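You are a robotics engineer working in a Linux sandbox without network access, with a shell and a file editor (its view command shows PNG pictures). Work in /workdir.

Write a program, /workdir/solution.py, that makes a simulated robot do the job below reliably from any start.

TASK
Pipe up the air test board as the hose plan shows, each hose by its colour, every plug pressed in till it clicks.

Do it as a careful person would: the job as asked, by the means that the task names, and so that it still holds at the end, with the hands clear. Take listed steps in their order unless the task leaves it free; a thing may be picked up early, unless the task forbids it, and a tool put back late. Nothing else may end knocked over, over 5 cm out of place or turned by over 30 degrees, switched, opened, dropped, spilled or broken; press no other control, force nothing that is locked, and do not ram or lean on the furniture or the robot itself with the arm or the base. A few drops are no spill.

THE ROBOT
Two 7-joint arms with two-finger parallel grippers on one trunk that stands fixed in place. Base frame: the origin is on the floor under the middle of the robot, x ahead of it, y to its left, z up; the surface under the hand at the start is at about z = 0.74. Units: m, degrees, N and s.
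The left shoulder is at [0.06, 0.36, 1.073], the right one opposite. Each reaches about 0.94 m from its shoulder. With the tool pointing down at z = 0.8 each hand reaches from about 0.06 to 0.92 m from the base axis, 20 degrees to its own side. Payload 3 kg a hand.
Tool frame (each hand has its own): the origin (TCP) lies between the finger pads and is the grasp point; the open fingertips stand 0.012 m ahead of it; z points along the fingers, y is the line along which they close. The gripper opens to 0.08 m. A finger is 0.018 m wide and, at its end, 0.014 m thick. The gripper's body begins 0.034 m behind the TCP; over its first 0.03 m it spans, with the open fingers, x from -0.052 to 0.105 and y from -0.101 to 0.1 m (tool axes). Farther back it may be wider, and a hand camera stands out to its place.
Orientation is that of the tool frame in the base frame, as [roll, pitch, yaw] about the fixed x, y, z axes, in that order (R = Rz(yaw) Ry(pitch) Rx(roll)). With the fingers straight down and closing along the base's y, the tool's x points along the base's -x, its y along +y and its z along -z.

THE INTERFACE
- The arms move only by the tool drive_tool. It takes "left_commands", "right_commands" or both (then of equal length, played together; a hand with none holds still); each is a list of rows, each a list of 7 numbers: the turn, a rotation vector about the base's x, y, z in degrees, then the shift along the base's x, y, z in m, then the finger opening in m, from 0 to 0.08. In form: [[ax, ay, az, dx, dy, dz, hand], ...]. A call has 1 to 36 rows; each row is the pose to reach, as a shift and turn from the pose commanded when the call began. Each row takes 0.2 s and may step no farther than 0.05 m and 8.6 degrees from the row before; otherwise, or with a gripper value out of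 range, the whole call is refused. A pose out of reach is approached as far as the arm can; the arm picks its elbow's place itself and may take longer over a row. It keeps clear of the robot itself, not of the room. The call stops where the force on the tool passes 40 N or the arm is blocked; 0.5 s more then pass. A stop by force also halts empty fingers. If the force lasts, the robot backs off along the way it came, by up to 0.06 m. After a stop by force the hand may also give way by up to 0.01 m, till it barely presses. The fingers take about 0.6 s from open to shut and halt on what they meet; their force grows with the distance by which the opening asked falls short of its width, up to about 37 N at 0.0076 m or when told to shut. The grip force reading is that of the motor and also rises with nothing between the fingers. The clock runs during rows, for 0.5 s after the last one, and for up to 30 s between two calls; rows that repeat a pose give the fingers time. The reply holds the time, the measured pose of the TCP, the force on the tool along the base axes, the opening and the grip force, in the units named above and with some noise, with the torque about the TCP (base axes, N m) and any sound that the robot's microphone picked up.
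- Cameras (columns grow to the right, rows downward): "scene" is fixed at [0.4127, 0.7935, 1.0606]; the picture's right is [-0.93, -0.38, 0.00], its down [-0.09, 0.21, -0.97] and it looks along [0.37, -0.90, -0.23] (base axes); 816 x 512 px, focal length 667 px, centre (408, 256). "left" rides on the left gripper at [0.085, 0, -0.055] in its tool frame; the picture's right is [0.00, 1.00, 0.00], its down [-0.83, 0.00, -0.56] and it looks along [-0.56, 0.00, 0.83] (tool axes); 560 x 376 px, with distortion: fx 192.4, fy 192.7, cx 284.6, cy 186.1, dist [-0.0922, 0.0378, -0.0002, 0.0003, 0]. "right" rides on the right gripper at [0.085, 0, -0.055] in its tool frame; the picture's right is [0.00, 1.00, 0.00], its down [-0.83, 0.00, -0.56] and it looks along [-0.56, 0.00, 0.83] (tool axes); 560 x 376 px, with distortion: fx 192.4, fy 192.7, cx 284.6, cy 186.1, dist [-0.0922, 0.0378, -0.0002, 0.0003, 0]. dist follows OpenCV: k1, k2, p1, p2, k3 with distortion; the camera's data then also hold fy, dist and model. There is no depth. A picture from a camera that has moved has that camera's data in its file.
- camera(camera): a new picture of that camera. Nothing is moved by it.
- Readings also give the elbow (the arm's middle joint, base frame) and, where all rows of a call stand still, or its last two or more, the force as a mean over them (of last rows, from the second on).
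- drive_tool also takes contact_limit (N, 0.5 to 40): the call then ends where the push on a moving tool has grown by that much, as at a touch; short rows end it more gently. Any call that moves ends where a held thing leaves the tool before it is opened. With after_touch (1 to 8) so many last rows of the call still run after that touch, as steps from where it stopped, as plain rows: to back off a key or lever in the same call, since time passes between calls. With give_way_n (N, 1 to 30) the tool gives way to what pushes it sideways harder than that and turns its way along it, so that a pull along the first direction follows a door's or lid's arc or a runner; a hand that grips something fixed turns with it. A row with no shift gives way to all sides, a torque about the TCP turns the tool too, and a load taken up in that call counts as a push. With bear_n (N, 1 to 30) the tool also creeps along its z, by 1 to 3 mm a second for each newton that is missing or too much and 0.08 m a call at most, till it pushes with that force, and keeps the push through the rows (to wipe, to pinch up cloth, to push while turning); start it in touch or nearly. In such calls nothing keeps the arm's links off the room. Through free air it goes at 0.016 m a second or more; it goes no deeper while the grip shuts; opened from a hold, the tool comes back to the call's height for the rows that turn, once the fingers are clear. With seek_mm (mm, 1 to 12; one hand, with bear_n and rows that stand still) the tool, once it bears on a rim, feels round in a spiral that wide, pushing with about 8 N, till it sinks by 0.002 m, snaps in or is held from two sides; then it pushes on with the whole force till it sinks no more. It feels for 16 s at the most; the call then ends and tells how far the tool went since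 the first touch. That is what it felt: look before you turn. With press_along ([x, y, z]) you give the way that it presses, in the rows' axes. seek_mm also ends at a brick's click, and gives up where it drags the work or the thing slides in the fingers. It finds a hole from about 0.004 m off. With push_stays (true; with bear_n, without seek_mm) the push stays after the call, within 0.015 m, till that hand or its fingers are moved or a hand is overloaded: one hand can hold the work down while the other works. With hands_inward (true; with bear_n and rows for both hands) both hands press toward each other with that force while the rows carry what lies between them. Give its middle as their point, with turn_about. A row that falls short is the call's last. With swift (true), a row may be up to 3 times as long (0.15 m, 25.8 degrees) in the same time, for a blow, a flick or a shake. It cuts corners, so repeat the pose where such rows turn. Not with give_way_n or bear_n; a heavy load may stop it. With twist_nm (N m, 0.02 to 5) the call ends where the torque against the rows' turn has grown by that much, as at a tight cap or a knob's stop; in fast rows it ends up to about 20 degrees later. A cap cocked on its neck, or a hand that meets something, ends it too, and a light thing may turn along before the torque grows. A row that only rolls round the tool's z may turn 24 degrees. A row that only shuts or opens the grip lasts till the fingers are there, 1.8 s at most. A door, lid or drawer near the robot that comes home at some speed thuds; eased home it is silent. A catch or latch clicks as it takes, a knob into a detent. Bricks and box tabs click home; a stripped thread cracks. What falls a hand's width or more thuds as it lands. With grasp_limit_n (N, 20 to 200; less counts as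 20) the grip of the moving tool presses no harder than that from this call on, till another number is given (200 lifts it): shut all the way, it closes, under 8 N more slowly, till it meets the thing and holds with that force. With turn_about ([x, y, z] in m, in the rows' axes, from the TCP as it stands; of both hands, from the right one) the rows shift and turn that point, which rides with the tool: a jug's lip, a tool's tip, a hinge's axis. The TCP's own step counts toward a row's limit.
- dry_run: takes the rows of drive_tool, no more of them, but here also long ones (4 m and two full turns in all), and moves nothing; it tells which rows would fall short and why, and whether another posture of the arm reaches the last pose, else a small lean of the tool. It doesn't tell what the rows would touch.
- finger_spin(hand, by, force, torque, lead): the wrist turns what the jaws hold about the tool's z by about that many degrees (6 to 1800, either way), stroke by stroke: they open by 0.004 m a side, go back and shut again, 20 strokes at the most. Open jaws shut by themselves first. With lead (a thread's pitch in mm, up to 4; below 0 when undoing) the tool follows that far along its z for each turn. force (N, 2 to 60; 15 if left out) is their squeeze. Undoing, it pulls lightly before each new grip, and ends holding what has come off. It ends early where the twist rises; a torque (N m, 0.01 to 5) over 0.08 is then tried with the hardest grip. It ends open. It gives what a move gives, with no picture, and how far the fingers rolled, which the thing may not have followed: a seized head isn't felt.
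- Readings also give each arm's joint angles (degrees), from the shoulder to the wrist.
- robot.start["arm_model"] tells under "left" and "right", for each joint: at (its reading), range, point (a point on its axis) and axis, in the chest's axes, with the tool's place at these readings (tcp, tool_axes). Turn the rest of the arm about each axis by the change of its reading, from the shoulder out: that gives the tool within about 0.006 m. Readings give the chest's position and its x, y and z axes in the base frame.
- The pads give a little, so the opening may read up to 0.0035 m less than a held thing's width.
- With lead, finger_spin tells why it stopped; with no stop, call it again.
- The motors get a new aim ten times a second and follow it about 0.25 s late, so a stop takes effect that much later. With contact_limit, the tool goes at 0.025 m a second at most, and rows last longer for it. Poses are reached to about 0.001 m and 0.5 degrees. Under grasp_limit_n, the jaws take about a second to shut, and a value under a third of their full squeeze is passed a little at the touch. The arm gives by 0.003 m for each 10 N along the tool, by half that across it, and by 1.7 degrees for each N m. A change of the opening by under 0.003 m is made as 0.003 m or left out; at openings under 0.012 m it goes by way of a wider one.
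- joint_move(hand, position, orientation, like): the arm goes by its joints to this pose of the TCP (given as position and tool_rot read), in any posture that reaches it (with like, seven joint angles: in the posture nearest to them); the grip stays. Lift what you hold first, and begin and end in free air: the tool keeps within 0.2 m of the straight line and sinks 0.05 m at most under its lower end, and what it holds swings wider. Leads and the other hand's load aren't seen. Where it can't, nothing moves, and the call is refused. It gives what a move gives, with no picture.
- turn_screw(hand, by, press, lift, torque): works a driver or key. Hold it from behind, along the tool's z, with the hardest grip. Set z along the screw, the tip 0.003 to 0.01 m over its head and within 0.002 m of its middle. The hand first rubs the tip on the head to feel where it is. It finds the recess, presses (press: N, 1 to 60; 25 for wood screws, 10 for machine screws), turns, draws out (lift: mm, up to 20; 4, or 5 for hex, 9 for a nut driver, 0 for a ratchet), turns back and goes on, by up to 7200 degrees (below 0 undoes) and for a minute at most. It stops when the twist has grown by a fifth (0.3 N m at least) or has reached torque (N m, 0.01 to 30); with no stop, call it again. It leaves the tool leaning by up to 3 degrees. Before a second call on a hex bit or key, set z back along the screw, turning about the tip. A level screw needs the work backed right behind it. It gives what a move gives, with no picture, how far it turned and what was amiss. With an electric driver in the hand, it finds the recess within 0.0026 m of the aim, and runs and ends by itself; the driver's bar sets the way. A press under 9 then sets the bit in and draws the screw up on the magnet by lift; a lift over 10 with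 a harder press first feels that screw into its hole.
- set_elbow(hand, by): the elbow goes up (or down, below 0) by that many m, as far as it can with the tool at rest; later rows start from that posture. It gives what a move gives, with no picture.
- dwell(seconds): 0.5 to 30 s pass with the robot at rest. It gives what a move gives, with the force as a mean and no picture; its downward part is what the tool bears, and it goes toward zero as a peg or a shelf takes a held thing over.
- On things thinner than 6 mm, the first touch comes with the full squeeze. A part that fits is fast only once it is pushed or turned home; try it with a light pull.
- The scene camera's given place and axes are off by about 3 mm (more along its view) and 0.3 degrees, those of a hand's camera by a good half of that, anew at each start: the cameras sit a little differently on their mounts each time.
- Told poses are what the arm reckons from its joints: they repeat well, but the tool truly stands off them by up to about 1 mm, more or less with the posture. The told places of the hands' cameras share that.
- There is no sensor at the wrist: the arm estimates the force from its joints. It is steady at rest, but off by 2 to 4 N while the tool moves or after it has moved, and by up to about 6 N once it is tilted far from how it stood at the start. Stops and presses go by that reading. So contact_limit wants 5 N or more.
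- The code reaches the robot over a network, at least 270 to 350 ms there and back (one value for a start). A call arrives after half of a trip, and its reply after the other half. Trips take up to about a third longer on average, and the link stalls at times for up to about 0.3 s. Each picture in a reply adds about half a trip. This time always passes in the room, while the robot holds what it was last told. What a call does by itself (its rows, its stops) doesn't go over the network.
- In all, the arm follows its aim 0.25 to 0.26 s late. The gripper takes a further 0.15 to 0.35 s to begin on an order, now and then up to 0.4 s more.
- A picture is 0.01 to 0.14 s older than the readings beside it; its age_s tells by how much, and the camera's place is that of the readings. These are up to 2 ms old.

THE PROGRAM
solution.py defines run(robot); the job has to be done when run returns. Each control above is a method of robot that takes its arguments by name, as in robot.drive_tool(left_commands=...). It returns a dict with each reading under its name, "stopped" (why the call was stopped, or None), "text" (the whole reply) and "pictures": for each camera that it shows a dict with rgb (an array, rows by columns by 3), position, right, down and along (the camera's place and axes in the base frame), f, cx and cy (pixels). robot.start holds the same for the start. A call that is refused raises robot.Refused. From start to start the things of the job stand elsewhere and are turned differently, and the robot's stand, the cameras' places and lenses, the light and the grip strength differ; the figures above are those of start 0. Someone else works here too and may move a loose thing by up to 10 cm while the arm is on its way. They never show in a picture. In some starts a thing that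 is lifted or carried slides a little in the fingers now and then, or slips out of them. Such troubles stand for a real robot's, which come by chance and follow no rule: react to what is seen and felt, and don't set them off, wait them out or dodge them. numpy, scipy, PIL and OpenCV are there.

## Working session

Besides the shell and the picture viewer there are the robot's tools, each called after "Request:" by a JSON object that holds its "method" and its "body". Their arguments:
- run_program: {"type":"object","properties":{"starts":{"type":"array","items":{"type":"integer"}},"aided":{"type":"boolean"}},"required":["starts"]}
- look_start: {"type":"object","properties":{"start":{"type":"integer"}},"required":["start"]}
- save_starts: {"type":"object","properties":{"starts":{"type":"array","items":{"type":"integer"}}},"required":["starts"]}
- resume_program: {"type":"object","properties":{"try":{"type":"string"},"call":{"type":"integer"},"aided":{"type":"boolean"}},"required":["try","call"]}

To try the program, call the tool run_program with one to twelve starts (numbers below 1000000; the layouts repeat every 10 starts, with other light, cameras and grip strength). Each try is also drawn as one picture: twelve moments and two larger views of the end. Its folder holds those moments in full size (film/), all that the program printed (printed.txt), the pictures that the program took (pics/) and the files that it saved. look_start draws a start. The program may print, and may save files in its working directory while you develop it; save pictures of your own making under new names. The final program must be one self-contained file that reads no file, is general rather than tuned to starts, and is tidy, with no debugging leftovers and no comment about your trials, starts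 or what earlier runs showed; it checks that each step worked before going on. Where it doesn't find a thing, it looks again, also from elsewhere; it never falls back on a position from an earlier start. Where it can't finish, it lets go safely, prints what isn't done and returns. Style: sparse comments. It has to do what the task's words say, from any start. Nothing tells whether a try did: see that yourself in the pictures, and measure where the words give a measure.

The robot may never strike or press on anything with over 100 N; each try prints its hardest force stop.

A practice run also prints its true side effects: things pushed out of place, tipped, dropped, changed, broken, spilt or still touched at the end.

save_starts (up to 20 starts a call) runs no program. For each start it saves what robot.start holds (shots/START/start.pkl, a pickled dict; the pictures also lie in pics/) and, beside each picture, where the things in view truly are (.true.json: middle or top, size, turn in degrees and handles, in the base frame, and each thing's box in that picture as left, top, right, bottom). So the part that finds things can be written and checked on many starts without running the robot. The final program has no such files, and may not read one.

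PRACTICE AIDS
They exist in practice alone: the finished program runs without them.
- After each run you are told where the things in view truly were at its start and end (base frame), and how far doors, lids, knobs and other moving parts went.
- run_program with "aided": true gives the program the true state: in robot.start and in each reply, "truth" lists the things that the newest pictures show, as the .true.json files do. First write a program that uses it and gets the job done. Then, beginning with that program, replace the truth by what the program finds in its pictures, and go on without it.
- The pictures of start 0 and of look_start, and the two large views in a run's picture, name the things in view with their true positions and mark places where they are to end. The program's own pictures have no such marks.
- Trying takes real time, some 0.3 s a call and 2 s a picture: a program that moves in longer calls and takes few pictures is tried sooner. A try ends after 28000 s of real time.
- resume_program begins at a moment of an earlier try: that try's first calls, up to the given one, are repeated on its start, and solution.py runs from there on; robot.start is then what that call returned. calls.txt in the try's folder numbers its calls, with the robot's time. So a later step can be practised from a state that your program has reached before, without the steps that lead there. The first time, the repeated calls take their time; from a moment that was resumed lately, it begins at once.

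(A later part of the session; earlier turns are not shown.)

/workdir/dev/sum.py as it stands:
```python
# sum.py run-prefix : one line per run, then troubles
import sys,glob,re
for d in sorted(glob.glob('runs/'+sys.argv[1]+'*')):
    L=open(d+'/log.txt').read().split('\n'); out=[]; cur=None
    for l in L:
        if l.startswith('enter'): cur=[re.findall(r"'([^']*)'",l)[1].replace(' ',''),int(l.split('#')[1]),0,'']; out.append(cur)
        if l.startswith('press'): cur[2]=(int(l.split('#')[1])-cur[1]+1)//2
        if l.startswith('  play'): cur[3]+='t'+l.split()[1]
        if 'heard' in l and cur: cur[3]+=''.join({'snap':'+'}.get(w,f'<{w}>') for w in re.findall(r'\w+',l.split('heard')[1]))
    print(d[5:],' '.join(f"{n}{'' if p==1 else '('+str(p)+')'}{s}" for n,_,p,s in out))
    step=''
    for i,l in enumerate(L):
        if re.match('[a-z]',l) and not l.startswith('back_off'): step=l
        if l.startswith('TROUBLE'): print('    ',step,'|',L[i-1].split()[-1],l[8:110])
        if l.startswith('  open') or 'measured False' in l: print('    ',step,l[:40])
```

Request:
{"method": "run_program", "body": {"starts": [40,41,42,43,44,45,46,47,48,49,57,59]}}

```text
start 40: the program ran to its end; ended at 1011 s after 348 calls; force stops 0; side effects: none; picture: runs/026_start40/film.png
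truly, at the start (base frame, m): blue air hose middle [0.643, 0.302, 0.743]; blue hose plug middle [0.678, 0.207, 0.747], turned 31.0 degrees; blue hose plug middle [0.71, 0.226, 0.747], turned -150.0 degrees; blue air hose middle [0.732, -0.446, 0.743]; blue hose plug middle [0.703, -0.349, 0.747], turned 6.0 degrees; blue hose plug middle [0.741, -0.345, 0.747], turned -175.0 degrees; blue air hose middle [0.807, -0.415, 0.743]; blue hose plug middle [0.783, -0.317, 0.747], turned 3.0 degrees; blue hose plug middle [0.821, -0.315, 0.747], turned -178.0 degrees; yellow air hose middle [0.643, -0.453, 0.743]; yellow hose plug middle [0.613, -0.356, 0.747], turned -179.0 degrees; yellow hose plug middle [0.651, -0.352, 0.747], turned -176.0 degrees; yellow air hose middle [0.769, 0.268, 0.743]; yellow hose plug middle [0.765, 0.167, 0.747], turned 10.0 degrees; yellow hose plug middle [0.803, 0.172, 0.747], turned -173.0 degrees; yellow air hose middle [0.877, 0.311, 0.743]
truly, at the end (base frame, m): blue air hose middle [0.743, 0.025, 0.84]; blue hose plug middle [0.706, -0.054, 0.808], turned -103.0 degrees; blue hose plug middle [0.812, 0.086, 0.808], turned 147.0 degrees; blue air hose middle [0.752, -0.072, 0.831]; blue hose plug middle [0.812, -0.034, 0.808], turned 32.0 degrees; blue hose plug middle [0.706, -0.166, 0.808], turned -70.0 degrees; blue air hose middle [0.791, -0.097, 0.824]; blue hose plug middle [0.812, -0.154, 0.808], turned 34.0 degrees; blue hose plug middle [0.706, -0.11, 0.807], turned -70.0 degrees; yellow air hose middle [0.756, -0.142, 0.858]; yellow hose plug middle [0.664, -0.166, 0.808], turned -93.0 degrees; yellow hose plug middle [0.812, -0.076, 0.808], turned 44.0 degrees; yellow air hose middle [0.769, -0.118, 0.858]; yellow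 hose plug middle [0.664, -0.11, 0.808], turned 163.0 degrees; yellow hose plug middle [0.812, -0.196, 0.808], turned -114.0 degrees; yellow air hose middle [0.773, -0.034, 0.858]

start 41: the program ran to its end; ended at 1057 s after 365 calls; force stops 0; side effects: none; picture: runs/026_start41/film.png
truly, at the start (base frame, m): blue air hose middle [0.663, 0.309, 0.743]; blue hose plug middle [0.666, 0.208, 0.747], turned 13.0 degrees; blue hose plug middle [0.703, 0.216, 0.747], turned -168.0 degrees; blue air hose middle [0.681, -0.43, 0.744]; blue hose plug middle [0.709, -0.334, 0.747], turned 154.0 degrees; blue hose plug middle [0.737, -0.345, 0.747], turned 154.0 degrees; blue air hose middle [0.849, -0.392, 0.743]; blue hose plug middle [0.848, -0.291, 0.747], turned -10.0 degrees; blue hose plug middle [0.885, -0.298, 0.747], turned 169.0 degrees; yellow air hose middle [0.641, -0.405, 0.744]; yellow hose plug middle [0.618, -0.304, 0.747], turned 5.0 degrees; yellow hose plug middle [0.65, -0.309, 0.747], turned 6.0 degrees; yellow air hose middle [0.796, 0.31, 0.743]; yellow hose plug middle [0.761, 0.215, 0.747], turned -7.0 degrees; yellow hose plug middle [0.798, 0.209, 0.747], turned 169.0 degrees; yellow air hose middle [0.862, 0.265, 0.743]
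truly, at the end (base frame, m): blue air hose middle [0.792, -0.121, 0.821]; blue hose plug middle [0.812, -0.034, 0.808], turned -73.0 degrees; blue hose plug middle [0.706, -0.166, 0.808], turned 166.0 degrees; blue air hose middle [0.752, -0.161, 0.869]; blue hose plug middle [0.706, -0.11, 0.808], turned -115.0 degrees; blue hose plug middle [0.812, -0.154, 0.808], turned 25.0 degrees; blue air hose middle [0.799, -0.015, 0.835]; blue hose plug middle [0.706, -0.054, 0.808], turned -7.0 degrees; blue hose plug middle [0.812, 0.086, 0.808], turned -75.0 degrees; yellow air hose middle [0.737, -0.166, 0.879]; yellow hose plug middle [0.664, -0.11, 0.808], turned -92.0 degrees; yellow hose plug middle [0.812, -0.196, 0.808], turned 19.0 degrees; yellow air hose middle [0.746, -0.104, 0.877]; yellow hose plug middle [0.664, -0.166, 0.808], turned 169.0 degrees; yellow hose plug middle [0.812, -0.076, 0.808], turned -104.0 degrees; yellow air hose middle [0.772, -0.033, 0.84]
Trying again: the plug is not home in SLIDE BACK

start 42: the program ran to its end; ended at 1097 s after 383 calls; force stops 0; side effects: none; picture: runs/026_start42/film.png
truly, at the start (base frame, m): blue air hose middle [0.685, 0.319, 0.743]; blue hose plug middle [0.666, 0.219, 0.747], turned 0.0 degrees; blue hose plug middle [0.704, 0.219, 0.747], turned 179.0 degrees; blue air hose middle [0.723, -0.425, 0.743]; blue hose plug middle [0.702, -0.325, 0.747], turned 1.0 degrees; blue hose plug middle [0.74, -0.325, 0.747], turned -180.0 degrees; blue air hose middle [0.859, -0.424, 0.743]; blue hose plug middle [0.853, -0.322, 0.747], turned -7.0 degrees; blue hose plug middle [0.89, -0.327, 0.747], turned 172.0 degrees; yellow air hose middle [0.636, -0.396, 0.743];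 yellow hose plug middle [0.616, -0.296, 0.747], turned 175.0 degrees; yellow hose plug middle [0.654, -0.296, 0.747], turned 178.0 degrees; yellow air hose middle [0.777, 0.27, 0.743]; yellow hose plug middle [0.746, 0.174, 0.747], turned -6.0 degrees; yellow hose plug middle [0.783, 0.168, 0.747], turned 171.0 degrees; yellow air hose middle [0.854, 0.281, 0.743]
truly, at the end (base frame, m): blue air hose middle [0.746, 0.035, 0.836]; blue hose plug middle [0.706, -0.054, 0.808], turned -104.0 degrees; blue hose plug middle [0.812, 0.086, 0.808], turned 158.0 degrees; blue air hose middle [0.787, -0.118, 0.842]; blue hose plug middle [0.812, -0.034, 0.808], turned 19.0 degrees; blue hose plug middle [0.706, -0.166, 0.808], turned -57.0 degrees; blue air hose middle [0.796, -0.094, 0.853]; blue hose plug middle [0.812, -0.154, 0.808], turned 31.0 degrees; blue hose plug middle [0.706, -0.11, 0.808], turned -76.0 degrees; yellow air hose middle [0.736, -0.168, 0.877]; yellow hose plug middle [0.664, -0.11, 0.808], turned -91.0 degrees; yellow hose plug middle [0.812, -0.196, 0.808], turned 12.0 degrees; yellow air hose middle [0.719, -0.084, 0.843]; yellow hose plug middle [0.664, -0.166, 0.808], turned 175.0 degrees; yellow hose plug middle [0.812, -0.076, 0.808], turned -97.0 degrees; yellow air hose middle [0.772, -0.034, 0.857]
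Trying again: the plug is not home in P

start 43: the program ran to its end; ended at 1090 s after 386 calls; force stops 0; side effects: none; picture: runs/026_start43/film.png
truly, at the start (base frame, m): blue air hose middle [0.69, 0.296, 0.743]; blue hose plug middle [0.664, 0.198, 0.747], turned -4.0 degrees; blue hose plug middle [0.702, 0.196, 0.747], turned 175.0 degrees; blue air hose middle [0.719, -0.393, 0.743]; blue hose plug middle [0.701, -0.287, 0.747], turned 3.0 degrees; blue hose plug middle [0.739, -0.3, 0.747], turned -176.0 degrees; blue air hose middle [0.823, -0.433, 0.746]; blue hose plug middle [0.809, -0.336, 0.747], turned -168.0 degrees; blue hose plug middle [0.846, -0.336, 0.748], turned -177.0 degrees; yellow air hose middle [0.632, -0.423, 0.743]; yellow hose plug middle [0.616, -0.323, 0.747], turned 173.0 degrees; yellow hose plug middle [0.654, -0.324, 0.747], turned 176.0 degrees; yellow air hose middle [0.768, 0.303, 0.743]; yellow hose plug middle [0.757, 0.202, 0.747], turned 7.0 degrees; yellow hose plug middle [0.795, 0.205, 0.747], turned -176.0 degrees; yellow air hose middle [0.852, 0.295, 0.743]
truly, at the end (base frame, m): blue air hose middle [0.75, 0.041, 0.852]; blue hose plug middle [0.706, -0.054, 0.808], turned -104.0 degrees; blue hose plug middle [0.812, 0.086, 0.808], turned 158.0 degrees; blue air hose middle [0.753, -0.074, 0.833]; blue hose plug middle [0.812, -0.034, 0.808], turned 33.0 degrees; blue hose plug middle [0.706, -0.166, 0.808], turned -70.0 degrees; blue air hose middle [0.793, -0.102, 0.827]; blue hose plug middle [0.706, -0.11, 0.808], turned 2.0 degrees; blue hose plug middle [0.812, -0.154, 0.808], turned -143.0 degrees; yellow air hose middle [0.757, -0.141, 0.857]; yellow hose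 plug middle [0.664, -0.166, 0.808], turned -95.0 degrees; yellow hose plug middle [0.812, -0.076, 0.808], turned 32.0 degrees; yellow air hose middle [0.768, -0.117, 0.858]; yellow hose plug middle [0.664, -0.11, 0.808], turned 179.0 degrees; yellow hose plug middle [0.812, -0.196, 0.808], turned -119.0 degrees; yellow air hose middle [0.774, -0.034, 0.858]

start 44: the program ran to its end; ended at 1000 s after 350 calls; force stops 0; side effects: none; picture: runs/026_start44/film.png
truly, at the start (base frame, m): blue air hose middle [0.702, 0.344, 0.743]; blue hose plug middle [0.656, 0.254, 0.747], turned -16.0 degrees; blue hose plug middle [0.692, 0.243, 0.747], turned 163.0 degrees; blue air hose middle [0.735, -0.393, 0.743]; blue hose plug middle [0.7, -0.297, 0.747], turned 10.0 degrees; blue hose plug middle [0.738, -0.291, 0.747], turned -172.0 degrees; blue air hose middle [0.836, -0.328, 0.743]; blue hose plug middle [0.872, -0.233, 0.747], turned -31.0 degrees; blue hose plug middle [0.905, -0.253, 0.747], turned 148.0 degrees; yellow air hose middle [0.663, -0.385, 0.743]; yellow hose plug middle [0.622, -0.293, 0.747], turned -172.0 degrees; yellow hose plug middle [0.659, -0.284, 0.747], turned -170.0 degrees; yellow air hose middle [0.787, 0.352, 0.743]; yellow hose plug middle [0.752, 0.257, 0.747], turned -7.0 degrees; yellow hose plug middle [0.79, 0.25, 0.747], turned 169.0 degrees; yellow air hose middle [0.88, 0.319, 0.743]
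truly, at the end (base frame, m): blue air hose middle [0.758, 0.081, 0.848]; blue hose plug middle [0.706, -0.004, 0.808], turned -107.0 degrees; blue hose plug middle [0.812, 0.136, 0.808], turned 158.0 degrees; blue air hose middle [0.799, -0.084, 0.837]; blue hose plug middle [0.706, -0.116, 0.808], turned 14.0 degrees; blue hose plug middle [0.812, 0.016, 0.808], turned -84.0 degrees; blue air hose middle [0.792, -0.039, 0.842]; blue hose plug middle [0.812, -0.104, 0.808], turned 27.0 degrees; blue hose plug middle [0.706, -0.06, 0.808], turned -68.0 degrees; yellow air hose middle [0.757, -0.092, 0.855]; yellow hose plug middle [0.664, -0.116, 0.808], turned -91.0 degrees; yellow hose plug middle [0.812, -0.026, 0.808], turned 31.0 degrees; yellow air hose middle [0.767, -0.071, 0.867]; yellow hose plug middle [0.664, -0.06, 0.808], turned 174.0 degrees; yellow hose plug middle [0.812, -0.146, 0.808], turned -121.0 degrees; yellow air hose middle [0.771, 0.014, 0.85]
Trying again: the right hand missed its plug

start 45: the program ran to its end; ended at 1004 s after 353 calls; force stops 0; side effects: none; picture: runs/026_start45/film.png
truly, at the start (base frame, m): blue air hose middle [0.646, 0.312, 0.743]; blue hose plug middle [0.646, 0.211, 0.747], turned 11.0 degrees; blue hose plug middle [0.683, 0.219, 0.747], turned -170.0 degrees; blue air hose middle [0.691, -0.407, 0.743]; blue hose plug middle [0.687, -0.305, 0.747], turned -8.0 degrees; blue hose plug middle [0.725, -0.311, 0.747], turned 171.0 degrees; blue air hose middle [0.824, -0.388, 0.743]; blue hose plug middle [0.79, -0.293, 0.747], turned 9.0 degrees; blue hose plug middle [0.828, -0.287, 0.747], turned -172.0 degrees; yellow air hose middle [0.576, -0.41, 0.743]; yellow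 hose plug middle [0.562, -0.31, 0.747], turned 172.0 degrees; yellow hose plug middle [0.6, -0.312, 0.747], turned 175.0 degrees; yellow air hose middle [0.746, 0.315, 0.743]; yellow hose plug middle [0.758, 0.214, 0.747], turned 19.0 degrees; yellow hose plug middle [0.794, 0.225, 0.747], turned -164.0 degrees; yellow air hose middle [0.848, 0.275, 0.743]
truly, at the end (base frame, m): blue air hose middle [0.749, 0.034, 0.841]; blue hose plug middle [0.706, -0.054, 0.808], turned -106.0 degrees; blue hose plug middle [0.812, 0.086, 0.808], turned 150.0 degrees; blue air hose middle [0.75, -0.071, 0.839]; blue hose plug middle [0.812, -0.034, 0.808], turned 32.0 degrees; blue hose plug middle [0.706, -0.166, 0.808], turned -69.0 degrees; blue air hose middle [0.793, -0.089, 0.853]; blue hose plug middle [0.812, -0.154, 0.808], turned 32.0 degrees; blue hose plug middle [0.706, -0.11, 0.808], turned -63.0 degrees; yellow air hose middle [0.737, -0.167, 0.879]; yellow hose plug middle [0.664, -0.11, 0.808], turned -97.0 degrees; yellow hose plug middle [0.812, -0.196, 0.808], turned 18.0 degrees; yellow air hose middle [0.718, -0.085, 0.845]; yellow hose plug middle [0.664, -0.166, 0.808], turned 166.0 degrees; yellow hose plug middle [0.812, -0.076, 0.808], turned -93.0 degrees; yellow air hose middle [0.775, -0.035, 0.856]

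start 46: the program ran to its end; ended at 1254 s after 431 calls; force stops 0; side effects: none; picture: runs/026_start46/film.png
truly, at the start (base frame, m): blue air hose middle [0.703, 0.381, 0.743]; blue hose plug middle [0.677, 0.283, 0.747], turned -4.0 degrees; blue hose plug middle [0.714, 0.28, 0.747], turned 175.0 degrees; blue air hose middle [0.688, -0.356, 0.743]; blue hose plug middle [0.662, -0.257, 0.747], turned 4.0 degrees; blue hose plug middle [0.7, -0.255, 0.747], turned -177.0 degrees; blue air hose middle [0.832, -0.399, 0.743]; blue hose plug middle [0.779, -0.312, 0.747], turned 21.0 degrees; blue hose plug middle [0.815, -0.299, 0.747], turned -160.0 degrees; yellow air hose middle [0.545, -0.331, 0.743]; yellow hose plug middle [0.574, -0.234, 0.747], turned -28.0 degrees; yellow hose plug middle [0.608, -0.251, 0.747], turned -27.0 degrees; yellow air hose middle [0.774, 0.334, 0.743]; yellow hose plug middle [0.751, 0.235, 0.747], turned -1.0 degrees; yellow hose plug middle [0.789, 0.233, 0.747], turned 176.0 degrees; yellow air hose middle [0.833, 0.359, 0.743]
truly, at the end (base frame, m): blue air hose middle [0.764, 0.089, 0.847]; blue hose plug middle [0.706, -0.004, 0.808], turned -105.0 degrees; blue hose plug middle [0.812, 0.136, 0.808], turned 159.0 degrees; blue air hose middle [0.781, -0.059, 0.883]; blue hose plug middle [0.812, 0.016, 0.808], turned -108.0 degrees; blue hose plug middle [0.706, -0.116, 0.808], turned -3.0 degrees; blue air hose middle [0.794, -0.042, 0.855]; blue hose plug middle [0.812, -0.104, 0.808], turned 27.0 degrees; blue hose plug middle [0.706, -0.06, 0.808], turned -72.0 degrees; yellow air hose middle [0.735, -0.116, 0.88]; yellow hose plug middle [0.664, -0.06, 0.808], turned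 -101.0 degrees; yellow hose plug middle [0.812, -0.146, 0.808], turned 12.0 degrees; yellow air hose middle [0.72, -0.032, 0.845]; yellow hose plug middle [0.664, -0.116, 0.808], turned 175.0 degrees; yellow hose plug middle [0.812, -0.026, 0.808], turned -101.0 degrees; yellow air hose middle [0.771, 0.017, 0.859]
Trying again: stopped in row 3

start 47: the program ran to its end; ended at 1079 s after 374 calls; force stops 0; side effects: none; picture: runs/026_start47/film.png
truly, at the start (base frame, m): blue air hose middle [0.67, 0.375, 0.743]; blue hose plug middle [0.667, 0.274, 0.747], turned 10.0 degrees; blue hose plug middle [0.705, 0.281, 0.747], turned -171.0 degrees; blue air hose middle [0.673, -0.294, 0.745]; blue hose plug middle [0.699, -0.197, 0.747], turned 153.0 degrees; blue hose plug middle [0.735, -0.211, 0.747], turned 155.0 degrees; blue air hose middle [0.811, -0.295, 0.743]; blue hose plug middle [0.828, -0.195, 0.747], turned -20.0 degrees; blue hose plug middle [0.864, -0.208, 0.747], turned 159.0 degrees; yellow air hose middle [0.665, -0.315, 0.745]; yellow hose plug middle [0.595, -0.245, 0.747], turned 32.0 degrees; yellow hose plug middle [0.621, -0.223, 0.747], turned 18.0 degrees; yellow air hose middle [0.775, 0.417, 0.743]; yellow hose plug middle [0.759, 0.317, 0.747], turned 4.0 degrees; yellow hose plug middle [0.797, 0.318, 0.747], turned -179.0 degrees; yellow air hose middle [0.869, 0.391, 0.743]
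truly, at the end (base frame, m): blue air hose middle [0.757, 0.012, 0.809]; blue hose plug middle [0.706, -0.066, 0.808], turned -85.0 degrees; blue hose plug middle [0.812, 0.066, 0.808], turned 161.0 degrees; blue air hose middle [0.75, -0.066, 0.861]; blue hose plug middle [0.706, -0.01, 0.808], turned -101.0 degrees; blue hose plug middle [0.812, -0.054, 0.808], turned 24.0 degrees; blue air hose middle [0.799, 0.084, 0.845]; blue hose plug middle [0.706, 0.046, 0.808], turned -14.0 degrees; blue hose plug middle [0.812, 0.186, 0.808], turned -74.0 degrees; yellow air hose middle [0.736, -0.065, 0.879]; yellow hose plug middle [0.664, -0.01, 0.808], turned -89.0 degrees; yellow hose plug middle [0.812, -0.096, 0.808], turned 12.0 degrees; yellow air hose middle [0.775, -0.051, 0.833]; yellow hose plug middle [0.812, 0.024, 0.808], turned -141.0 degrees; yellow hose plug middle [0.664, -0.066, 0.808], turned -111.0 degrees; yellow air hose middle [0.769, 0.063, 0.845]
Trying again: the plug is not home in SLIDE BACK

start 48: the program ran to its end; ended at 1038 s after 359 calls; force stops 0; side effects: none; picture: runs/026_start48/film.png
truly, at the start (base frame, m): blue air hose middle [0.723, 0.229, 0.743]; blue hose plug middle [0.677, 0.14, 0.747], turned 161.0 degrees; blue hose plug middle [0.712, 0.128, 0.747], turned 162.0 degrees; blue air hose middle [0.706, -0.492, 0.743]; blue hose plug middle [0.705, -0.391, 0.747], turned -10.0 degrees; blue hose plug middle [0.743, -0.398, 0.747], turned 169.0 degrees; blue air hose middle [0.787, -0.463, 0.743]; blue hose plug middle [0.812, -0.365, 0.747], turned -25.0 degrees; blue hose plug middle [0.847, -0.381, 0.747], turned 154.0 degrees; yellow air hose middle [0.6, -0.447, 0.743];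 yellow hose plug middle [0.617, -0.348, 0.747], turned 154.0 degrees; yellow hose plug middle [0.653, -0.361, 0.747], turned 157.0 degrees; yellow air hose middle [0.791, 0.223, 0.743]; yellow hose plug middle [0.76, 0.126, 0.747], turned -5.0 degrees; yellow hose plug middle [0.798, 0.123, 0.747], turned 173.0 degrees; yellow air hose middle [0.852, 0.238, 0.743]
truly, at the end (base frame, m): blue air hose middle [0.758, -0.019, 0.839]; blue hose plug middle [0.706, -0.104, 0.808], turned -107.0 degrees; blue hose plug middle [0.812, 0.036, 0.808], turned 158.0 degrees; blue air hose middle [0.783, -0.166, 0.835]; blue hose plug middle [0.812, -0.084, 0.808], turned 20.0 degrees; blue hose plug middle [0.706, -0.216, 0.808], turned -67.0 degrees; blue air hose middle [0.792, -0.139, 0.84]; blue hose plug middle [0.812, -0.204, 0.808], turned 29.0 degrees; blue hose plug middle [0.706, -0.16, 0.808], turned -82.0 degrees; yellow air hose middle [0.756, -0.192, 0.857]; yellow hose plug middle [0.664, -0.216, 0.808], turned -99.0 degrees; yellow hose plug middle [0.812, -0.126, 0.808], turned 30.0 degrees; yellow air hose middle [0.769, -0.168, 0.861]; yellow hose plug middle [0.664, -0.16, 0.808], turned 170.0 degrees; yellow hose plug middle [0.812, -0.246, 0.808], turned -111.0 degrees; yellow air hose middle [0.753, -0.061, 0.886]

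start 49: the program ran to its end; ended at 1106 s after 380 calls; force stops 0; side effects: none; picture: runs/026_start49/film.png
truly, at the start (base frame, m): blue air hose middle [0.678, 0.269, 0.743]; blue hose plug middle [0.672, 0.168, 0.747], turned 8.0 degrees; blue hose plug middle [0.71, 0.174, 0.747], turned -173.0 degrees; blue air hose middle [0.669, -0.443, 0.743]; blue hose plug middle [0.675, -0.342, 0.747], turned -14.0 degrees; blue hose plug middle [0.712, -0.351, 0.747], turned 165.0 degrees; blue air hose middle [0.834, -0.409, 0.743]; blue hose plug middle [0.776, -0.326, 0.747], turned 25.0 degrees; blue hose plug middle [0.811, -0.31, 0.747], turned -157.0 degrees; yellow air hose middle [0.599, -0.387, 0.743]; yellow hose plug middle [0.56, -0.294, 0.747], turned -173.0 degrees; yellow hose plug middle [0.597, -0.286, 0.747], turned -171.0 degrees; yellow air hose middle [0.763, 0.325, 0.744]; yellow hose plug middle [0.757, 0.225, 0.747], turned -176.0 degrees; yellow hose plug middle [0.776, 0.226, 0.747], turned 180.0 degrees; yellow air hose middle [0.801, 0.333, 0.744]
truly, at the end (base frame, m): blue air hose middle [0.775, -0.11, 0.815]; blue hose plug middle [0.812, -0.034, 0.808], turned -73.0 degrees; blue hose plug middle [0.706, -0.166, 0.808], turned 170.0 degrees; blue air hose middle [0.793, -0.089, 0.842]; blue hose plug middle [0.812, -0.154, 0.808], turned 34.0 degrees; blue hose plug middle [0.706, -0.11, 0.808], turned -65.0 degrees; blue air hose middle [0.798, -0.015, 0.843]; blue hose plug middle [0.706, -0.054, 0.808], turned -17.0 degrees; blue hose plug middle [0.812, 0.086, 0.808], turned -64.0 degrees; yellow air hose middle [0.756, -0.142, 0.857]; yellow hose plug middle [0.664, -0.166, 0.808],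 turned -94.0 degrees; yellow hose plug middle [0.812, -0.076, 0.808], turned 28.0 degrees; yellow air hose middle [0.717, 0.014, 0.834]; yellow hose plug middle [0.664, -0.054, 0.808], turned -93.0 degrees; yellow hose plug middle [0.812, 0.044, 0.808], turned 81.0 degrees; yellow air hose middle [0.768, -0.117, 0.857]
Trying again: a plug slipped in the fingers

start 57: the program ran to its end; ended at 1169 s after 411 calls; force stops 0; side effects: none; picture: runs/026_start57/film.png
truly, at the start (base frame, m): blue air hose middle [0.67, 0.375, 0.743]; blue hose plug middle [0.667, 0.274, 0.747], turned 10.0 degrees; blue hose plug middle [0.705, 0.281, 0.747], turned -171.0 degrees; blue air hose middle [0.673, -0.294, 0.745]; blue hose plug middle [0.699, -0.197, 0.747], turned 153.0 degrees; blue hose plug middle [0.735, -0.211, 0.747], turned 155.0 degrees; blue air hose middle [0.811, -0.295, 0.743]; blue hose plug middle [0.828, -0.195, 0.747], turned -20.0 degrees; blue hose plug middle [0.864, -0.208, 0.747], turned 159.0 degrees; yellow air hose middle [0.665, -0.315, 0.745]; yellow hose plug middle [0.595, -0.245, 0.747], turned 32.0 degrees; yellow hose plug middle [0.621, -0.223, 0.747], turned 18.0 degrees; yellow air hose middle [0.775, 0.417, 0.743]; yellow hose plug middle [0.759, 0.317, 0.747], turned 4.0 degrees; yellow hose plug middle [0.797, 0.318, 0.747], turned -179.0 degrees; yellow air hose middle [0.869, 0.391, 0.743]
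truly, at the end (base frame, m): blue air hose middle [0.74, 0.017, 0.814]; blue hose plug middle [0.706, -0.066, 0.808], turned -86.0 degrees; blue hose plug middle [0.812, 0.066, 0.808], turned 147.0 degrees; blue air hose middle [0.753, -0.061, 0.869]; blue hose plug middle [0.706, -0.01, 0.808], turned -103.0 degrees; blue hose plug middle [0.812, -0.054, 0.808], turned 29.0 degrees; blue air hose middle [0.799, 0.085, 0.835]; blue hose plug middle [0.706, 0.046, 0.808], turned -14.0 degrees; blue hose plug middle [0.812, 0.186, 0.808], turned -79.0 degrees; yellow air hose middle [0.738, -0.066, 0.878]; yellow hose plug middle [0.664, -0.01, 0.808], turned -90.0 degrees; yellow hose plug middle [0.812, -0.096, 0.808], turned 2.0 degrees; yellow air hose middle [0.771, -0.048, 0.83]; yellow hose plug middle [0.812, 0.024, 0.808], turned -168.0 degrees; yellow hose plug middle [0.664, -0.066, 0.808], turned -122.0 degrees; yellow air hose middle [0.772, 0.065, 0.839]

start 59: the program ran to its end; ended at 759 s after 291 calls; force stops 0; side effects: none; picture: runs/026_start59/film.png
truly, at the start (base frame, m): blue air hose middle [0.678, 0.269, 0.743]; blue hose plug middle [0.672, 0.168, 0.747], turned 8.0 degrees; blue hose plug middle [0.71, 0.174, 0.747], turned -173.0 degrees; blue air hose middle [0.669, -0.443, 0.743]; blue hose plug middle [0.675, -0.342, 0.747], turned -14.0 degrees; blue hose plug middle [0.712, -0.351, 0.747], turned 165.0 degrees; blue air hose middle [0.834, -0.409, 0.743]; blue hose plug middle [0.776, -0.326, 0.747], turned 25.0 degrees; blue hose plug middle [0.811, -0.31, 0.747], turned -157.0 degrees; yellow air hose middle [0.599, -0.387, 0.743]; yellow hose plug middle [0.56, -0.294, 0.747], turned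 -173.0 degrees; yellow hose plug middle [0.597, -0.286, 0.747], turned -171.0 degrees; yellow air hose middle [0.763, 0.325, 0.744]; yellow hose plug middle [0.757, 0.225, 0.747], turned -176.0 degrees; yellow hose plug middle [0.776, 0.226, 0.747], turned 180.0 degrees; yellow air hose middle [0.801, 0.333, 0.744]
truly, at the end (base frame, m): blue air hose middle [0.758, -0.024, 0.833]; blue hose plug middle [0.843, -0.06, 0.772], turned 34.0 degrees; blue hose plug middle [0.742, -0.018, 0.759], turned 168.0 degrees; blue air hose middle [0.783, -0.105, 0.837]; blue hose plug middle [0.706, -0.166, 0.808], turned -96.0 degrees; blue hose plug middle [0.812, -0.034, 0.808], turned 23.0 degrees; blue air hose middle [0.761, 0.019, 0.888]; blue hose plug middle [0.812, 0.086, 0.808], turned -109.0 degrees; blue hose plug middle [0.706, -0.054, 0.808], turned -10.0 degrees; yellow air hose middle [0.756, -0.138, 0.862]; yellow hose plug middle [0.664, -0.166, 0.808], turned -90.0 degrees; yellow hose plug middle [0.812, -0.076, 0.808], turned 33.0 degrees; yellow air hose middle [0.764, 0.325, 0.744]; yellow hose plug middle [0.758, 0.225, 0.747], turned -177.0 degrees; yellow hose plug middle [0.776, 0.226, 0.747], turned 179.0 degrees; yellow air hose middle [0.801, 0.334, 0.744]
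Trying again: stopped in row 3 
Trying again: the left hand fell short
Trying again: the left hand fell short
Trying again: no blue hose was found in reach
Trying again: no blue hose was found in reach
Trying again: no blue hose was found in reach
Trying again: no blue hose was found in reach
limit
```

```bash
cd /workdir && python3 dev/sum.py 026; cat dev/log.py; cat src/c_motion.py
```

```text
026_start40 SLIDEOUT+ 3A+ SLIDEBACK(0) SLIDEBACK+ 3B+ GATEOUT+ 1A+ PUSHEROUT+ 2A+ PUSHERBACK(0) PUSHERBACK+ 2B+ GATEBACK+ 1B+ AIR+ P+
     inspect [] after #340   open set()
026_start41 SLIDEOUT+ 3A+ SLIDEBACKt0.5 SLIDEBACK+ 3B+ GATEOUT+ 1A+ PUSHEROUT+ 2A+ PUSHERBACK+ 2B+ GATEBACK+ 1B+ AIR+ P+
     press ['right', 'SLIDE BACK'] after #83 | #99 the plug is not home in SLIDE BACK
     inspect [] after #357   open set()
026_start42 SLIDEOUT+ 3A+ SLIDEBACK+ 3B+ GATEOUT+ 1A+ PUSHEROUT+ 2A+ PUSHERBACK+ 2B+ GATEBACK GATEBACKt0.5+ 1B+ AIR+ Pt0.7+<pop> P(2)+
     insert ['right', 'PUSHER OUT'] after #167   measured False at [-1.  0. 12.] angle 
     press ['right', 'P'] after #338 | #351 the plug is not home in P
     inspect [] after #375   open set()
026_start43 SLIDEOUT+ 3A+ SLIDEBACK(0) SLIDEBACK+ 3B+ GATEOUT+ 1A+ PUSHEROUT+ 2A+ PUSHERBACK(0) PUSHERBACK+ 2B+ GATEBACK GATEBACK GATEBACK(0) GATEBACK(2)t0.6+ 1B+ AIR+ P+
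     insert ['right', 'PUSHER OUT'] after #179   measured False at [-1.  0. 12.] angle 
     inspect [] after #378   open set()
026_start44 SLIDEOUT+ 3A+ SLIDEBACK+ 3B+ GATEOUT+ 1A+ PUSHEROUT+ 2A+ PUSHERBACK+ 2B+ GATEBACK+ 1B+ AIR+ P+
     insert ['right', 'PUSHER OUT'] after #164   measured False at [-1.  0. 12.] angle 
     hoist ['left'] after #292 | #305 the right hand missed its plug
     inspect [] after #342   open set()
026_start45 SLIDEOUT+ 3A+ SLIDEBACK(0) SLIDEBACK+ 3B+ GATEOUT+ 1A+ PUSHEROUT+ 2A+ PUSHERBACK+ 2B+ GATEBACK+ 1B+ AIR+ P+
     insert ['right', 'PUSHER OUT'] after #175   measured False at [-1.  0. 12.] angle 
     insert ['right', 'PUSHER OUT'] after #175   measured False at [-1.  0. 12.] angle 
     inspect [] after #345   open set()
026_start46 SLIDEOUT+<pop><thud> 3A+<pop> SLIDEOUT+ 3A+ SLIDEBACK+ 3B+ GATEOUT+ 1A+ PUSHEROUT+ 2A+ PUSHERBACK(0) PUSHERBACK+ 2B+ GATEBACK GATEBACK(2) GATEBACK(2)+ 1B+ AIR+ P+
     press ['left', 'SLIDE OUT'] after #36 | #42 stopped in row 3 (left hand): the force on the tool changed by as much as was asked; the commanded pos
     inspect [] after #63   open {'2 A', '3 B', 'PUSHER BACK', 'GA
     inspect [] after #115   open {'2 A', '3 B', 'PUSHER BACK', 'GA
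     insert ['right', 'PUSHER OUT'] after #229   measured False at [-1.  0. 12.] angle 
     insert ['right', 'PUSHER OUT'] after #229   measured False at [-1.  0. 12.] angle 
     press ['left', 'GATE BACK'] after #338   measured False at [-6.7  0.8 16.3] ang
     inspect [] after #423   open set()
026_start47 SLIDEOUT+ 3A+ SLIDEBACKt1.1 SLIDEBACK(0) SLIDEBACK+ 3B+ GATEOUT+ 1A+ PUSHEROUT+ 2A+ PUSHERBACK+ 2B+ GATEBACK+ 1B+ AIR+ P+
     press ['left', 'SLIDE BACK'] after #83 | #99 the plug is not home in SLIDE BACK
     inspect [] after #366   open set()
026_start48 SLIDEOUT+ 3A+ SLIDEBACK+ 3B+ GATEOUT+ 1A+ PUSHEROUT+ 2A(0) 2A+ PUSHERBACK+ 2B+ GATEBACK(0) GATEBACK+ 1B+ AIR+ P+
     insert ['left', '2 A'] after #181   measured False at [-3.8 -0.1 13.4] ang
     inspect [] after #351   open set()
026_start49 SLIDEOUT+ 3A+ SLIDEBACK(0) SLIDEBACK+ 3B+ GATEOUT+ 1A+ PUSHEROUT+ 2A+ PUSHERBACK+ 2B+<thud> GATEBACK GATEBACK GATEBACK(2)+ 1B+ AIR+ P+
     pivot ['left'] after #268 | #271 a plug slipped in the fingers
     inspect [] after #372   open set()
026_start57 SLIDEOUT+ 3A+ SLIDEBACK SLIDEBACK SLIDEBACK(0) SLIDEBACK(0) SLIDEBACK(2)t1.0+ 3B+ GATEOUT+ 1A+ PUSHEROUT+ 2A+ PUSHERBACK(0) PUSHERBACK+ 2B+ GATEBACK GATEBACK GATEBACK(0) GATEBACK(2)t0.6+ 1B+ AIR+ P+
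     inspect [] after #403   open set()
026_start59 SLIDEOUT+<pop><thud> 3A+<pop><thud> SLIDEOUT+ 3A+ SLIDEBACK+ 3B+ GATEOUT+ 1A+
     press ['right', 'SLIDE OUT'] after #37 | #43 stopped in row 3 (right hand): the force on the tool changed by as much as was asked; the commanded po
     inspect [] after #59   open {'3 B', '2 B', 'SLIDE OUT', 'PUSH
     hoist ['left'] after #72 | #73 the left hand fell short
     hoist ['left'] after #75 | #76 the left hand fell short
     hoist ['left'] after #78 | #80 the left hand fell short
     inspect [] after #83   open {'3 B', '2 B', 'SLIDE OUT', 'PUSH
     fetch [] after #231 | #243 no blue hose was found in reach
     fetch [] after #246 | #258 no blue hose was found in reach
     fetch [] after #261 | #273 no blue hose was found in reach
     lay_down [] after #276 | #277 no blue hose was found in reach
     fetch [] after #279 | #291 no blue hose was found in reach


# ---- dev wrapper ----
import pickle, traceback, os
LIMIT = 99
TROUBLES = 8
def NEED(a, b): return 1000 * (np.linalg.norm(a[0] - 0.0435 * a[1] - b[0] + 0.0435 * b[1]) + 0.046)
def _dev(job):
    H = job.hands; log = open('log.txt', 'w'); n = [0, 0]; views = []; calls = [globals().get('CALL0', 0)]
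    np.set_printoptions(precision=1, suppress=True, linewidth=200)
    def say(*a): print(*a, file=log, flush=True)
    class R:
        def __getattr__(s, k):
            f = getattr(ROBOT, k)
            if not callable(f) or k == 'Refused': return f
            def g(**kw):
                calls[0] += 1; return f(**kw)
            return g
    ROBOT = H.robot; H.robot = R()
    def wrap(o, name, before=None, after=None):
        f = getattr(o, name)
        def g(*a, **k):
            if before: before(*a, **k)
            r = f(*a, **k)
            if after: after(r, *a, **k)
            return r
        setattr(o, name, g)
    def short(h):
        p, A = H.measured(h); p = p * 1000; yaw = yaw_of(np.cross(A[:, 1], Z)); q = (0, 0, 0, yaw, np.degrees(np.arctan2(A[:, 2] @ heading(yaw), -A[2, 2])))
        return f"{h[0]} {p} y{q[3]:.0f} l{q[4]:.0f} F{np.round(H.force(h)).astype(int)} w{H.width(h)*1000:.1f} q{np.round(np.degrees(H.joints(h))).astype(int)[[0,2,3,4,5,6]]}"
    state = {}
    def pre_send(rows, limits):
        now = {h: (H.pose(h), round(max(H.opening[h], 0.013), 3)) for h in HANDS}; g = r = 999; need = 0
        for row in rows[:36]:
            now.update({h: (p, round(max(o, 0.013), 3)) for h, (p, o) in row.items()})
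            g = min(g, hands_gap(*now.values()))
            ends = [(now[h][0][:3] + axes_of(now[h][0]) @ x.at, axes_of(now[h][0]) @ x.axis) for h, x in job.held.items() if x]
            if job.link and ends: ends += [(job.board.port(k) + SEAT * Z, -Z) for k in job.link[1:] if k in job.seated]
            if len(ends) == 2: need = max(need, NEED(*ends))
            if job.sign: r = min([r] + [job.room(p, round(max(o, 0.013), 3)) for p, o in row.values()])
        state.update(g=g, r=r, need=need, used=list(rows[0]))
    def post_take(_, reading):
        t = reading['text']; notes = [l for l in t.split('\n') if l.startswith('heard') or 'reach' in l]
        say(f"  #{calls[0]} t{reading['time_s']:.0f} gap{state.get('g',0):.0f} room{state.get('r',0):.0f} need{state.get('need',0):.0f}", *[short(h) for h in state.get('used', HANDS)], reading['stopped'] or '', *notes)
    wrap(H, 'send', pre_send); wrap(H, 'take', None, post_take)
    def post_look(v, h):
        d = {k: x for k, x in vars(v).items() if k not in ('grey', 'tints', 'value')}; d['rgb'] = v.rgb.round().clip(0, 255).astype(np.uint8)
        pickle.dump({'view': d, 'held': {h: x and tuple(x) for h, x in job.held.items()}, 'link': job.link, 'seated': job.seated, 'truth': H.reading.get('truth'),
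                     'board': job.board and (*job.board.origin, job.board.yaw), 'step': state.get('step')}, open(f'v{calls[0]:04d}.pkl', 'wb'))
        say(f"  #{calls[0]} look {h}")
    wrap(H, 'look', None, post_look)
    def enter(name):
        def f(*a, **k):
            state['step'] = name
            say(f"{name} {[x for x in a if isinstance(x, str)]} after #{calls[0]}")
            if name == 'back_off':
                import sys; say('TROUBLE', sys.exc_info()[1]); n[1] += 1
            if name == 'fetch':
                n[0] += 1
                if len(job.seated) >= 2 * LIMIT: raise SystemExit
            pickle.dump({'aim': H.aim, 'opening': H.opening, 'held': {h: x and tuple(x) for h, x in job.held.items()}, 'errors': H.errors, 'link': job.link, 'seated': job.seated, 'plan': job.plan, 'extra': {k: getattr(job, k) for k in ('unlatched',)},
                         'board': job.board and (*job.board.origin, job.board.yaw), 'sign': job.sign and (*job.sign.origin[:2], job.sign.yaw)}, open(f's{calls[0]:04d}.pkl', 'wb'))
            if n[1] > TROUBLES: raise SystemExit
        return f
    for name in ('survey', 'fetch', 'catch', 'insert', 'pivot', 'enter', 'press', 'hoist', 'unplug', 'let_go', 'back_off', 'inspect', 'sweep', 'lay_down'):
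        if hasattr(job, name): wrap(job, name, enter(name))
    def post_measure(r, h, name, *a):
        p = job.held[h]; at, A = H.measured(h); pickle.dump((at + A @ p.at, A @ p.axis, p.score), open(f'm{calls[0]:04d}.pkl', 'wb')); say(f"  measured {r} at {p.at*1000} angle {grip_angle(p):.1f} side {np.degrees(p.axis[1]):.1f} tip {tip_of(p)*1000} score {p.score:.2f}")
    wrap(job, 'measure', None, post_measure)
    wrap(job, 'play', None, lambda r, *a: say(f'  play {r*1000:.1f}'))
    wrap(job, 'inspect', None, lambda r: say('  open', set(PORTS) - job.seated))
    job.say = say
    wrap(job, 'sight', None, lambda p, h, yaw, low: say(f'  sight {p.at*1000} slant {slant_of(p, yaw):.0f} aside {slant_of(p, yaw+90):.0f} score {p.score:.2f}'))
    _ho = height_over
    def ho(views, colour, port):
        r = _ho(views, colour, port); say(f'  height {r*1000:.1f}'); return r
    globals()['height_over'] = ho


_init = Job.__init__
def _new(self, robot):
    _init(self, robot); _dev(self)
    if 'HOOK' in globals(): HOOK(self)
Job.__init__ = _new
_run = run
def run(robot):
    try: _run(robot)
    except SystemExit: print('limit')
    except Exception: print(traceback.format_exc()[-700:])

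class Arm:
    """The arm's kinematics, to tell beforehand which poses it reaches."""

    def __init__(self, start, hand):
        model, chest = start["arm_model"][hand], np.array(start["chest position"])
        self.zero, self.limits = np.radians(model["at"]), np.radians(model["range"])
        self.points, self.axes = np.array(model["point"]) + chest, unit(np.array(model["axis"]))
        u, _, v = np.linalg.svd(np.array(model["tool_axes"]).T)
        self.tool = np.array(model["tcp"]) + chest, u @ v
        self.home = pose((0.69, 0.46 * SIDE[hand], 1.03), 0, 0)
        self.posture = self.follow(self.zero, steps([pose(self.tool[0], 0, 0), self.home]))

    def forward(self, joints):
        turn, shift, points, axes = np.eye(3), np.zeros(3), [], []
        for point, axis, angle in zip(self.points, self.axes, joints - self.zero):
            points.append(turn @ point + shift)
            axes.append(turn @ axis)
            turn = turn @ turned(axis * angle)
            shift = points[-1] - turn @ point
        at = turn @ self.tool[0] + shift
        return at, turn @ self.tool[1], np.vstack([np.cross(axes, at - np.array(points)).T, np.transpose(axes)])

    def follow(self, joints, path):
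        """The joint angles at the end of the path; None if it leads out of reach."""
        low, high = self.limits.T + np.radians([[3], [-3]])
        low[3] = np.radians(40)
        for p in path:
            for _ in range(4):
                at, axes, slope = self.forward(joints)
                error = np.r_[p[:3] - at, cv2.Rodrigues(axes_of(p) @ axes.T)[0].ravel()]
                change = np.zeros(7)
                for _ in range(2):
                    free = slope * ((joints + change).clip(low, high) == joints + change)
                    change = (joints + change).clip(low, high) - joints
                    change += free.T @ np.linalg.solve(free @ free.T + 1e-4 * np.eye(6), error - slope @ change)
                joints = (joints + change).clip(low, high)
            if np.linalg.norm(error) > 0.004:
                return None
        return joints

    def reaches(self, *poses):
        return self.follow(self.posture, steps([self.home, *poses], 0.05, 10)) is not None

    def eased(self, p):
        """The pose with a lean at which the wrist travels easily."""
        return leaning(p, np.clip(15 + 220 * (np.linalg.norm((p[:3] - self.points[0])[:2]) - 0.74), 15, 45))


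def span_of(a, b, step, turn):
    return max(np.linalg.norm(b[:3] - a[:3]) / step, np.linalg.norm(b[3:] - a[3:]) / turn)


def steps(poses, step=0.02, turn=5):
    path = []
    for a, b in zip(poses, poses[1:]):
        count = max(1, int(np.ceil(span_of(a, b, step, turn))))
        path += [a + (b - a) * k / count for k in range(1, count + 1)]
    return path


@functools.lru_cache
def hand_shell(opening):
    """Points on the hand's surface, in the tool's axes."""
    points = []
    for box in hand_boxes(opening):
        pitch = 3.5 if box[1] < 11 and box[0] > -11 else 7 if box[4] > -100 else 14
        lines = [np.linspace(a, b, int((b - a) / pitch) + 2) for a, b in box.reshape(3, 2)]
        cells = np.stack(np.meshgrid(*lines), -1).reshape(-1, 3)
        points.append(cells[np.any((cells == box[::2]) | (cells == box[1::2]), 1)])
    for a, b in (((75, -58), (93, -46)), ((93, -46), (109, -66)), ((109, -66), (92, -80)), ((75, -58), (30, -90))):
        points += [[(x, y, z) for y in (-12.5, -6, 0, 6, 12.5)] for x, z in np.linspace(a, b, 7)]
    return np.concatenate(points) * MM


def box_gap(points, boxes):
    """Least distance of the points from the boxes; below 0 inside."""
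    boxes = np.array(boxes, float)
    out = np.maximum(boxes[:, ::2] - points[:, None], points[:, None] - boxes[:, 1::2])
    return np.min(np.linalg.norm(out.clip(0), axis=2) + out.max(2).clip(None, 0))


def hands_gap(*hands):
    """Least distance in mm between two hands, each given as (pose, opening)."""
    hands = [(p, round(max(opening, 0.013), 3)) for p, opening in hands]
    return min(box_gap((hand_shell(mine)[::3] @ axes_of(p).T + p[:3] - q[:3]) @ axes_of(q) / MM,
                       [*hand_boxes(theirs), (30, 109, -13, 13, -95, -46)])
               for (p, mine), (q, theirs) in itertools.permutations(hands))


class Hands:
    """Both hands: their commanded poses, what they hold, and their cameras."""

    def __init__(self, robot):
        self.robot, self.reading = robot, robot.start
        self.arms = {h: Arm(robot.start, h) for h in HANDS}
        self.aim = {h: self.measured(h) for h in HANDS}
        self.opening = {h: min(0.08, self.width(h)) for h in HANDS}
        self.held = dict.fromkeys(HANDS)
        self.heard = Counter()
        self.errors = {h: np.zeros(6) for h in HANDS}

    def measured(self, hand):
        axes = Rotation.from_euler("xyz", self.reading[hand + "_tool_rot"], degrees=True).as_matrix()
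        return np.array(self.reading[hand + "_position"]), axes

    def width(self, hand):
        return self.reading[hand + "_grip_width"]

    def force(self, hand):
        return np.array(self.reading[hand + "_contact_force"])

    def joints(self, hand):
        return np.radians(self.reading[hand + "_joint angles"])

    def pose(self, hand):
        at, axes = self.aim[hand]
        yaw = wound(hand, yaw_of(np.cross(axes[:, 1], Z)))
        return pose(at, yaw, np.degrees(np.arctan2(axes[:, 2] @ heading(yaw), -axes[2, 2])))

    def resync(self, hand):
        """After a stop the arm's aim is only roughly known: take it from where the hand rests."""
        (at, axes), (aim, aim_axes) = self.measured(hand), self.aim[hand]
        if np.linalg.norm(at - aim) > 0.0016 or np.linalg.norm(turn_of(axes @ aim_axes.T)) > 0.02:
            self.aim[hand] = at, axes

    def look(self, hand):
        picture = self.robot.camera(camera=hand)["pictures"][hand]
        self.resync(hand)
        blinds = [(*self.measured(h), self.width(h)) for h in HANDS]
        return View(picture, hand, blinds).correct(self.errors[hand])

    def move(self, *legs, gently=False):
        """Run the legs one after the other. A leg maps hands to poses, and may give `step` (m a row),
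        `smooth`, `grip` (hand: opening) and `wait` (rows at its end). A gentle move stops at a touch."""
        now, grips, rows = {h: self.pose(h) for h in HANDS}, dict(self.opening), []
        used = [h for h in HANDS if any(h in leg or h in leg.get("grip", ()) for leg in legs)]
        for leg in legs:
            grips = {**grips, **leg.get("grip", {})}
            to = {h: leg.get(h, now[h]) for h in used}
            span = max(span_of(now[h], to[h], leg.get("step", 0.04), 7) for h in used)
            smooth = leg.get("smooth", False)
            count = max(1, int(np.ceil(span * (1.5 if smooth else 1))))
            for k in [*range(1, count + 1), *[count] * leg.get("wait", 0)]:
                share = 3 * (k / count) ** 2 - 2 * (k / count) ** 3 if smooth else k / count
                rows.append({h: (now[h] + (to[h] - now[h]) * share, grips[h]) for h in used})
            now.update(to)
        self.check_path(rows)
        while rows:
            rows = self.send(rows, {"contact_limit": 15} if gently else {})

    def check_path(self, rows):
        hands = {h: (self.pose(h), self.opening[h]) for h in HANDS}
        least = min(5, hands_gap(*hands.values()) - 1)
        for row in rows:
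            hands.update(row)
            if hands_gap(*hands.values()) < least:
                raise OutOfReach("the hands would meet")

    def send(self, rows, limits):
        """Drive as many of the rows as fit in one call, and give back the rest."""
        commands = {h: [np.zeros(7)] for h in rows[0]}
        count = 0
        for row in rows[:36]:
            new = {h: np.r_[np.degrees(turn_of(axes_of(p) @ self.aim[h][1].T)), p[:3] - self.aim[h][0], grip]
                   for h, (p, grip) in row.items()}
            if count and any(np.linalg.norm((new[h] - commands[h][-1])[:3]) > 8.4 for h in row):
                break
            for h in row:
                commands[h].append(new[h])
            count += 1
        commands = {h + "_commands": np.array(c[1:]).tolist() for h, c in commands.items()}
        self.take(self.robot.drive_tool(**commands, **limits))
        stopped, short = self.reading["stopped"], []
        for h, (p, grip) in rows[count - 1].items():
            if "out of reach" in self.reading["text"] and np.linalg.norm(self.measured(h)[0] - p[:3]) > 0.002:
                short.append(h)
            self.aim[h] = self.measured(h) if stopped or h in short else (p[:3], axes_of(p))
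            self.opening[h] = 0.0 if self.held[h] else min(0.08, self.width(h)) if stopped else grip
        self.check_grips()
        if stopped:
            raise Trouble(stopped)
        if short:
            raise OutOfReach(f"the {short[0]} hand fell short")
        return rows[count:]

    def take(self, reading):
        self.reading = reading
        for line in reading["text"].split("\n"):
            if line.startswith("heard"):
                self.heard.update(re.findall(r"\w+", line))

    def check_grips(self):
        """A grip with score 0 still holds the hose, but not squarely by a plug."""
        before = dict(self.held)
        for h, grip in before.items():
            if grip and self.width(h) < 0.0012:
                self.held[h] = None
            elif grip and grip.score and not 0.0105 < self.width(h) < 0.015:
                self.held[h] = grip._replace(score=0)
        if any(self.held[h] is not before[h] for h in HANDS):
            raise Trouble("a plug slipped in the fingers")

    def unwind(self, hand):
        """With the hand at home, bring the elbow and wrist back to their usual posture."""
        arm = self.arms[hand]
        if np.abs(self.joints(hand) - arm.posture).max() > np.radians(12):
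            self.take(self.robot.joint_move(hand=hand, position=arm.home[:3].tolist(), orientation=[180, 0, 180],
                                            like=np.degrees(arm.posture).tolist()))
            self.aim[hand] = self.measured(hand)
```

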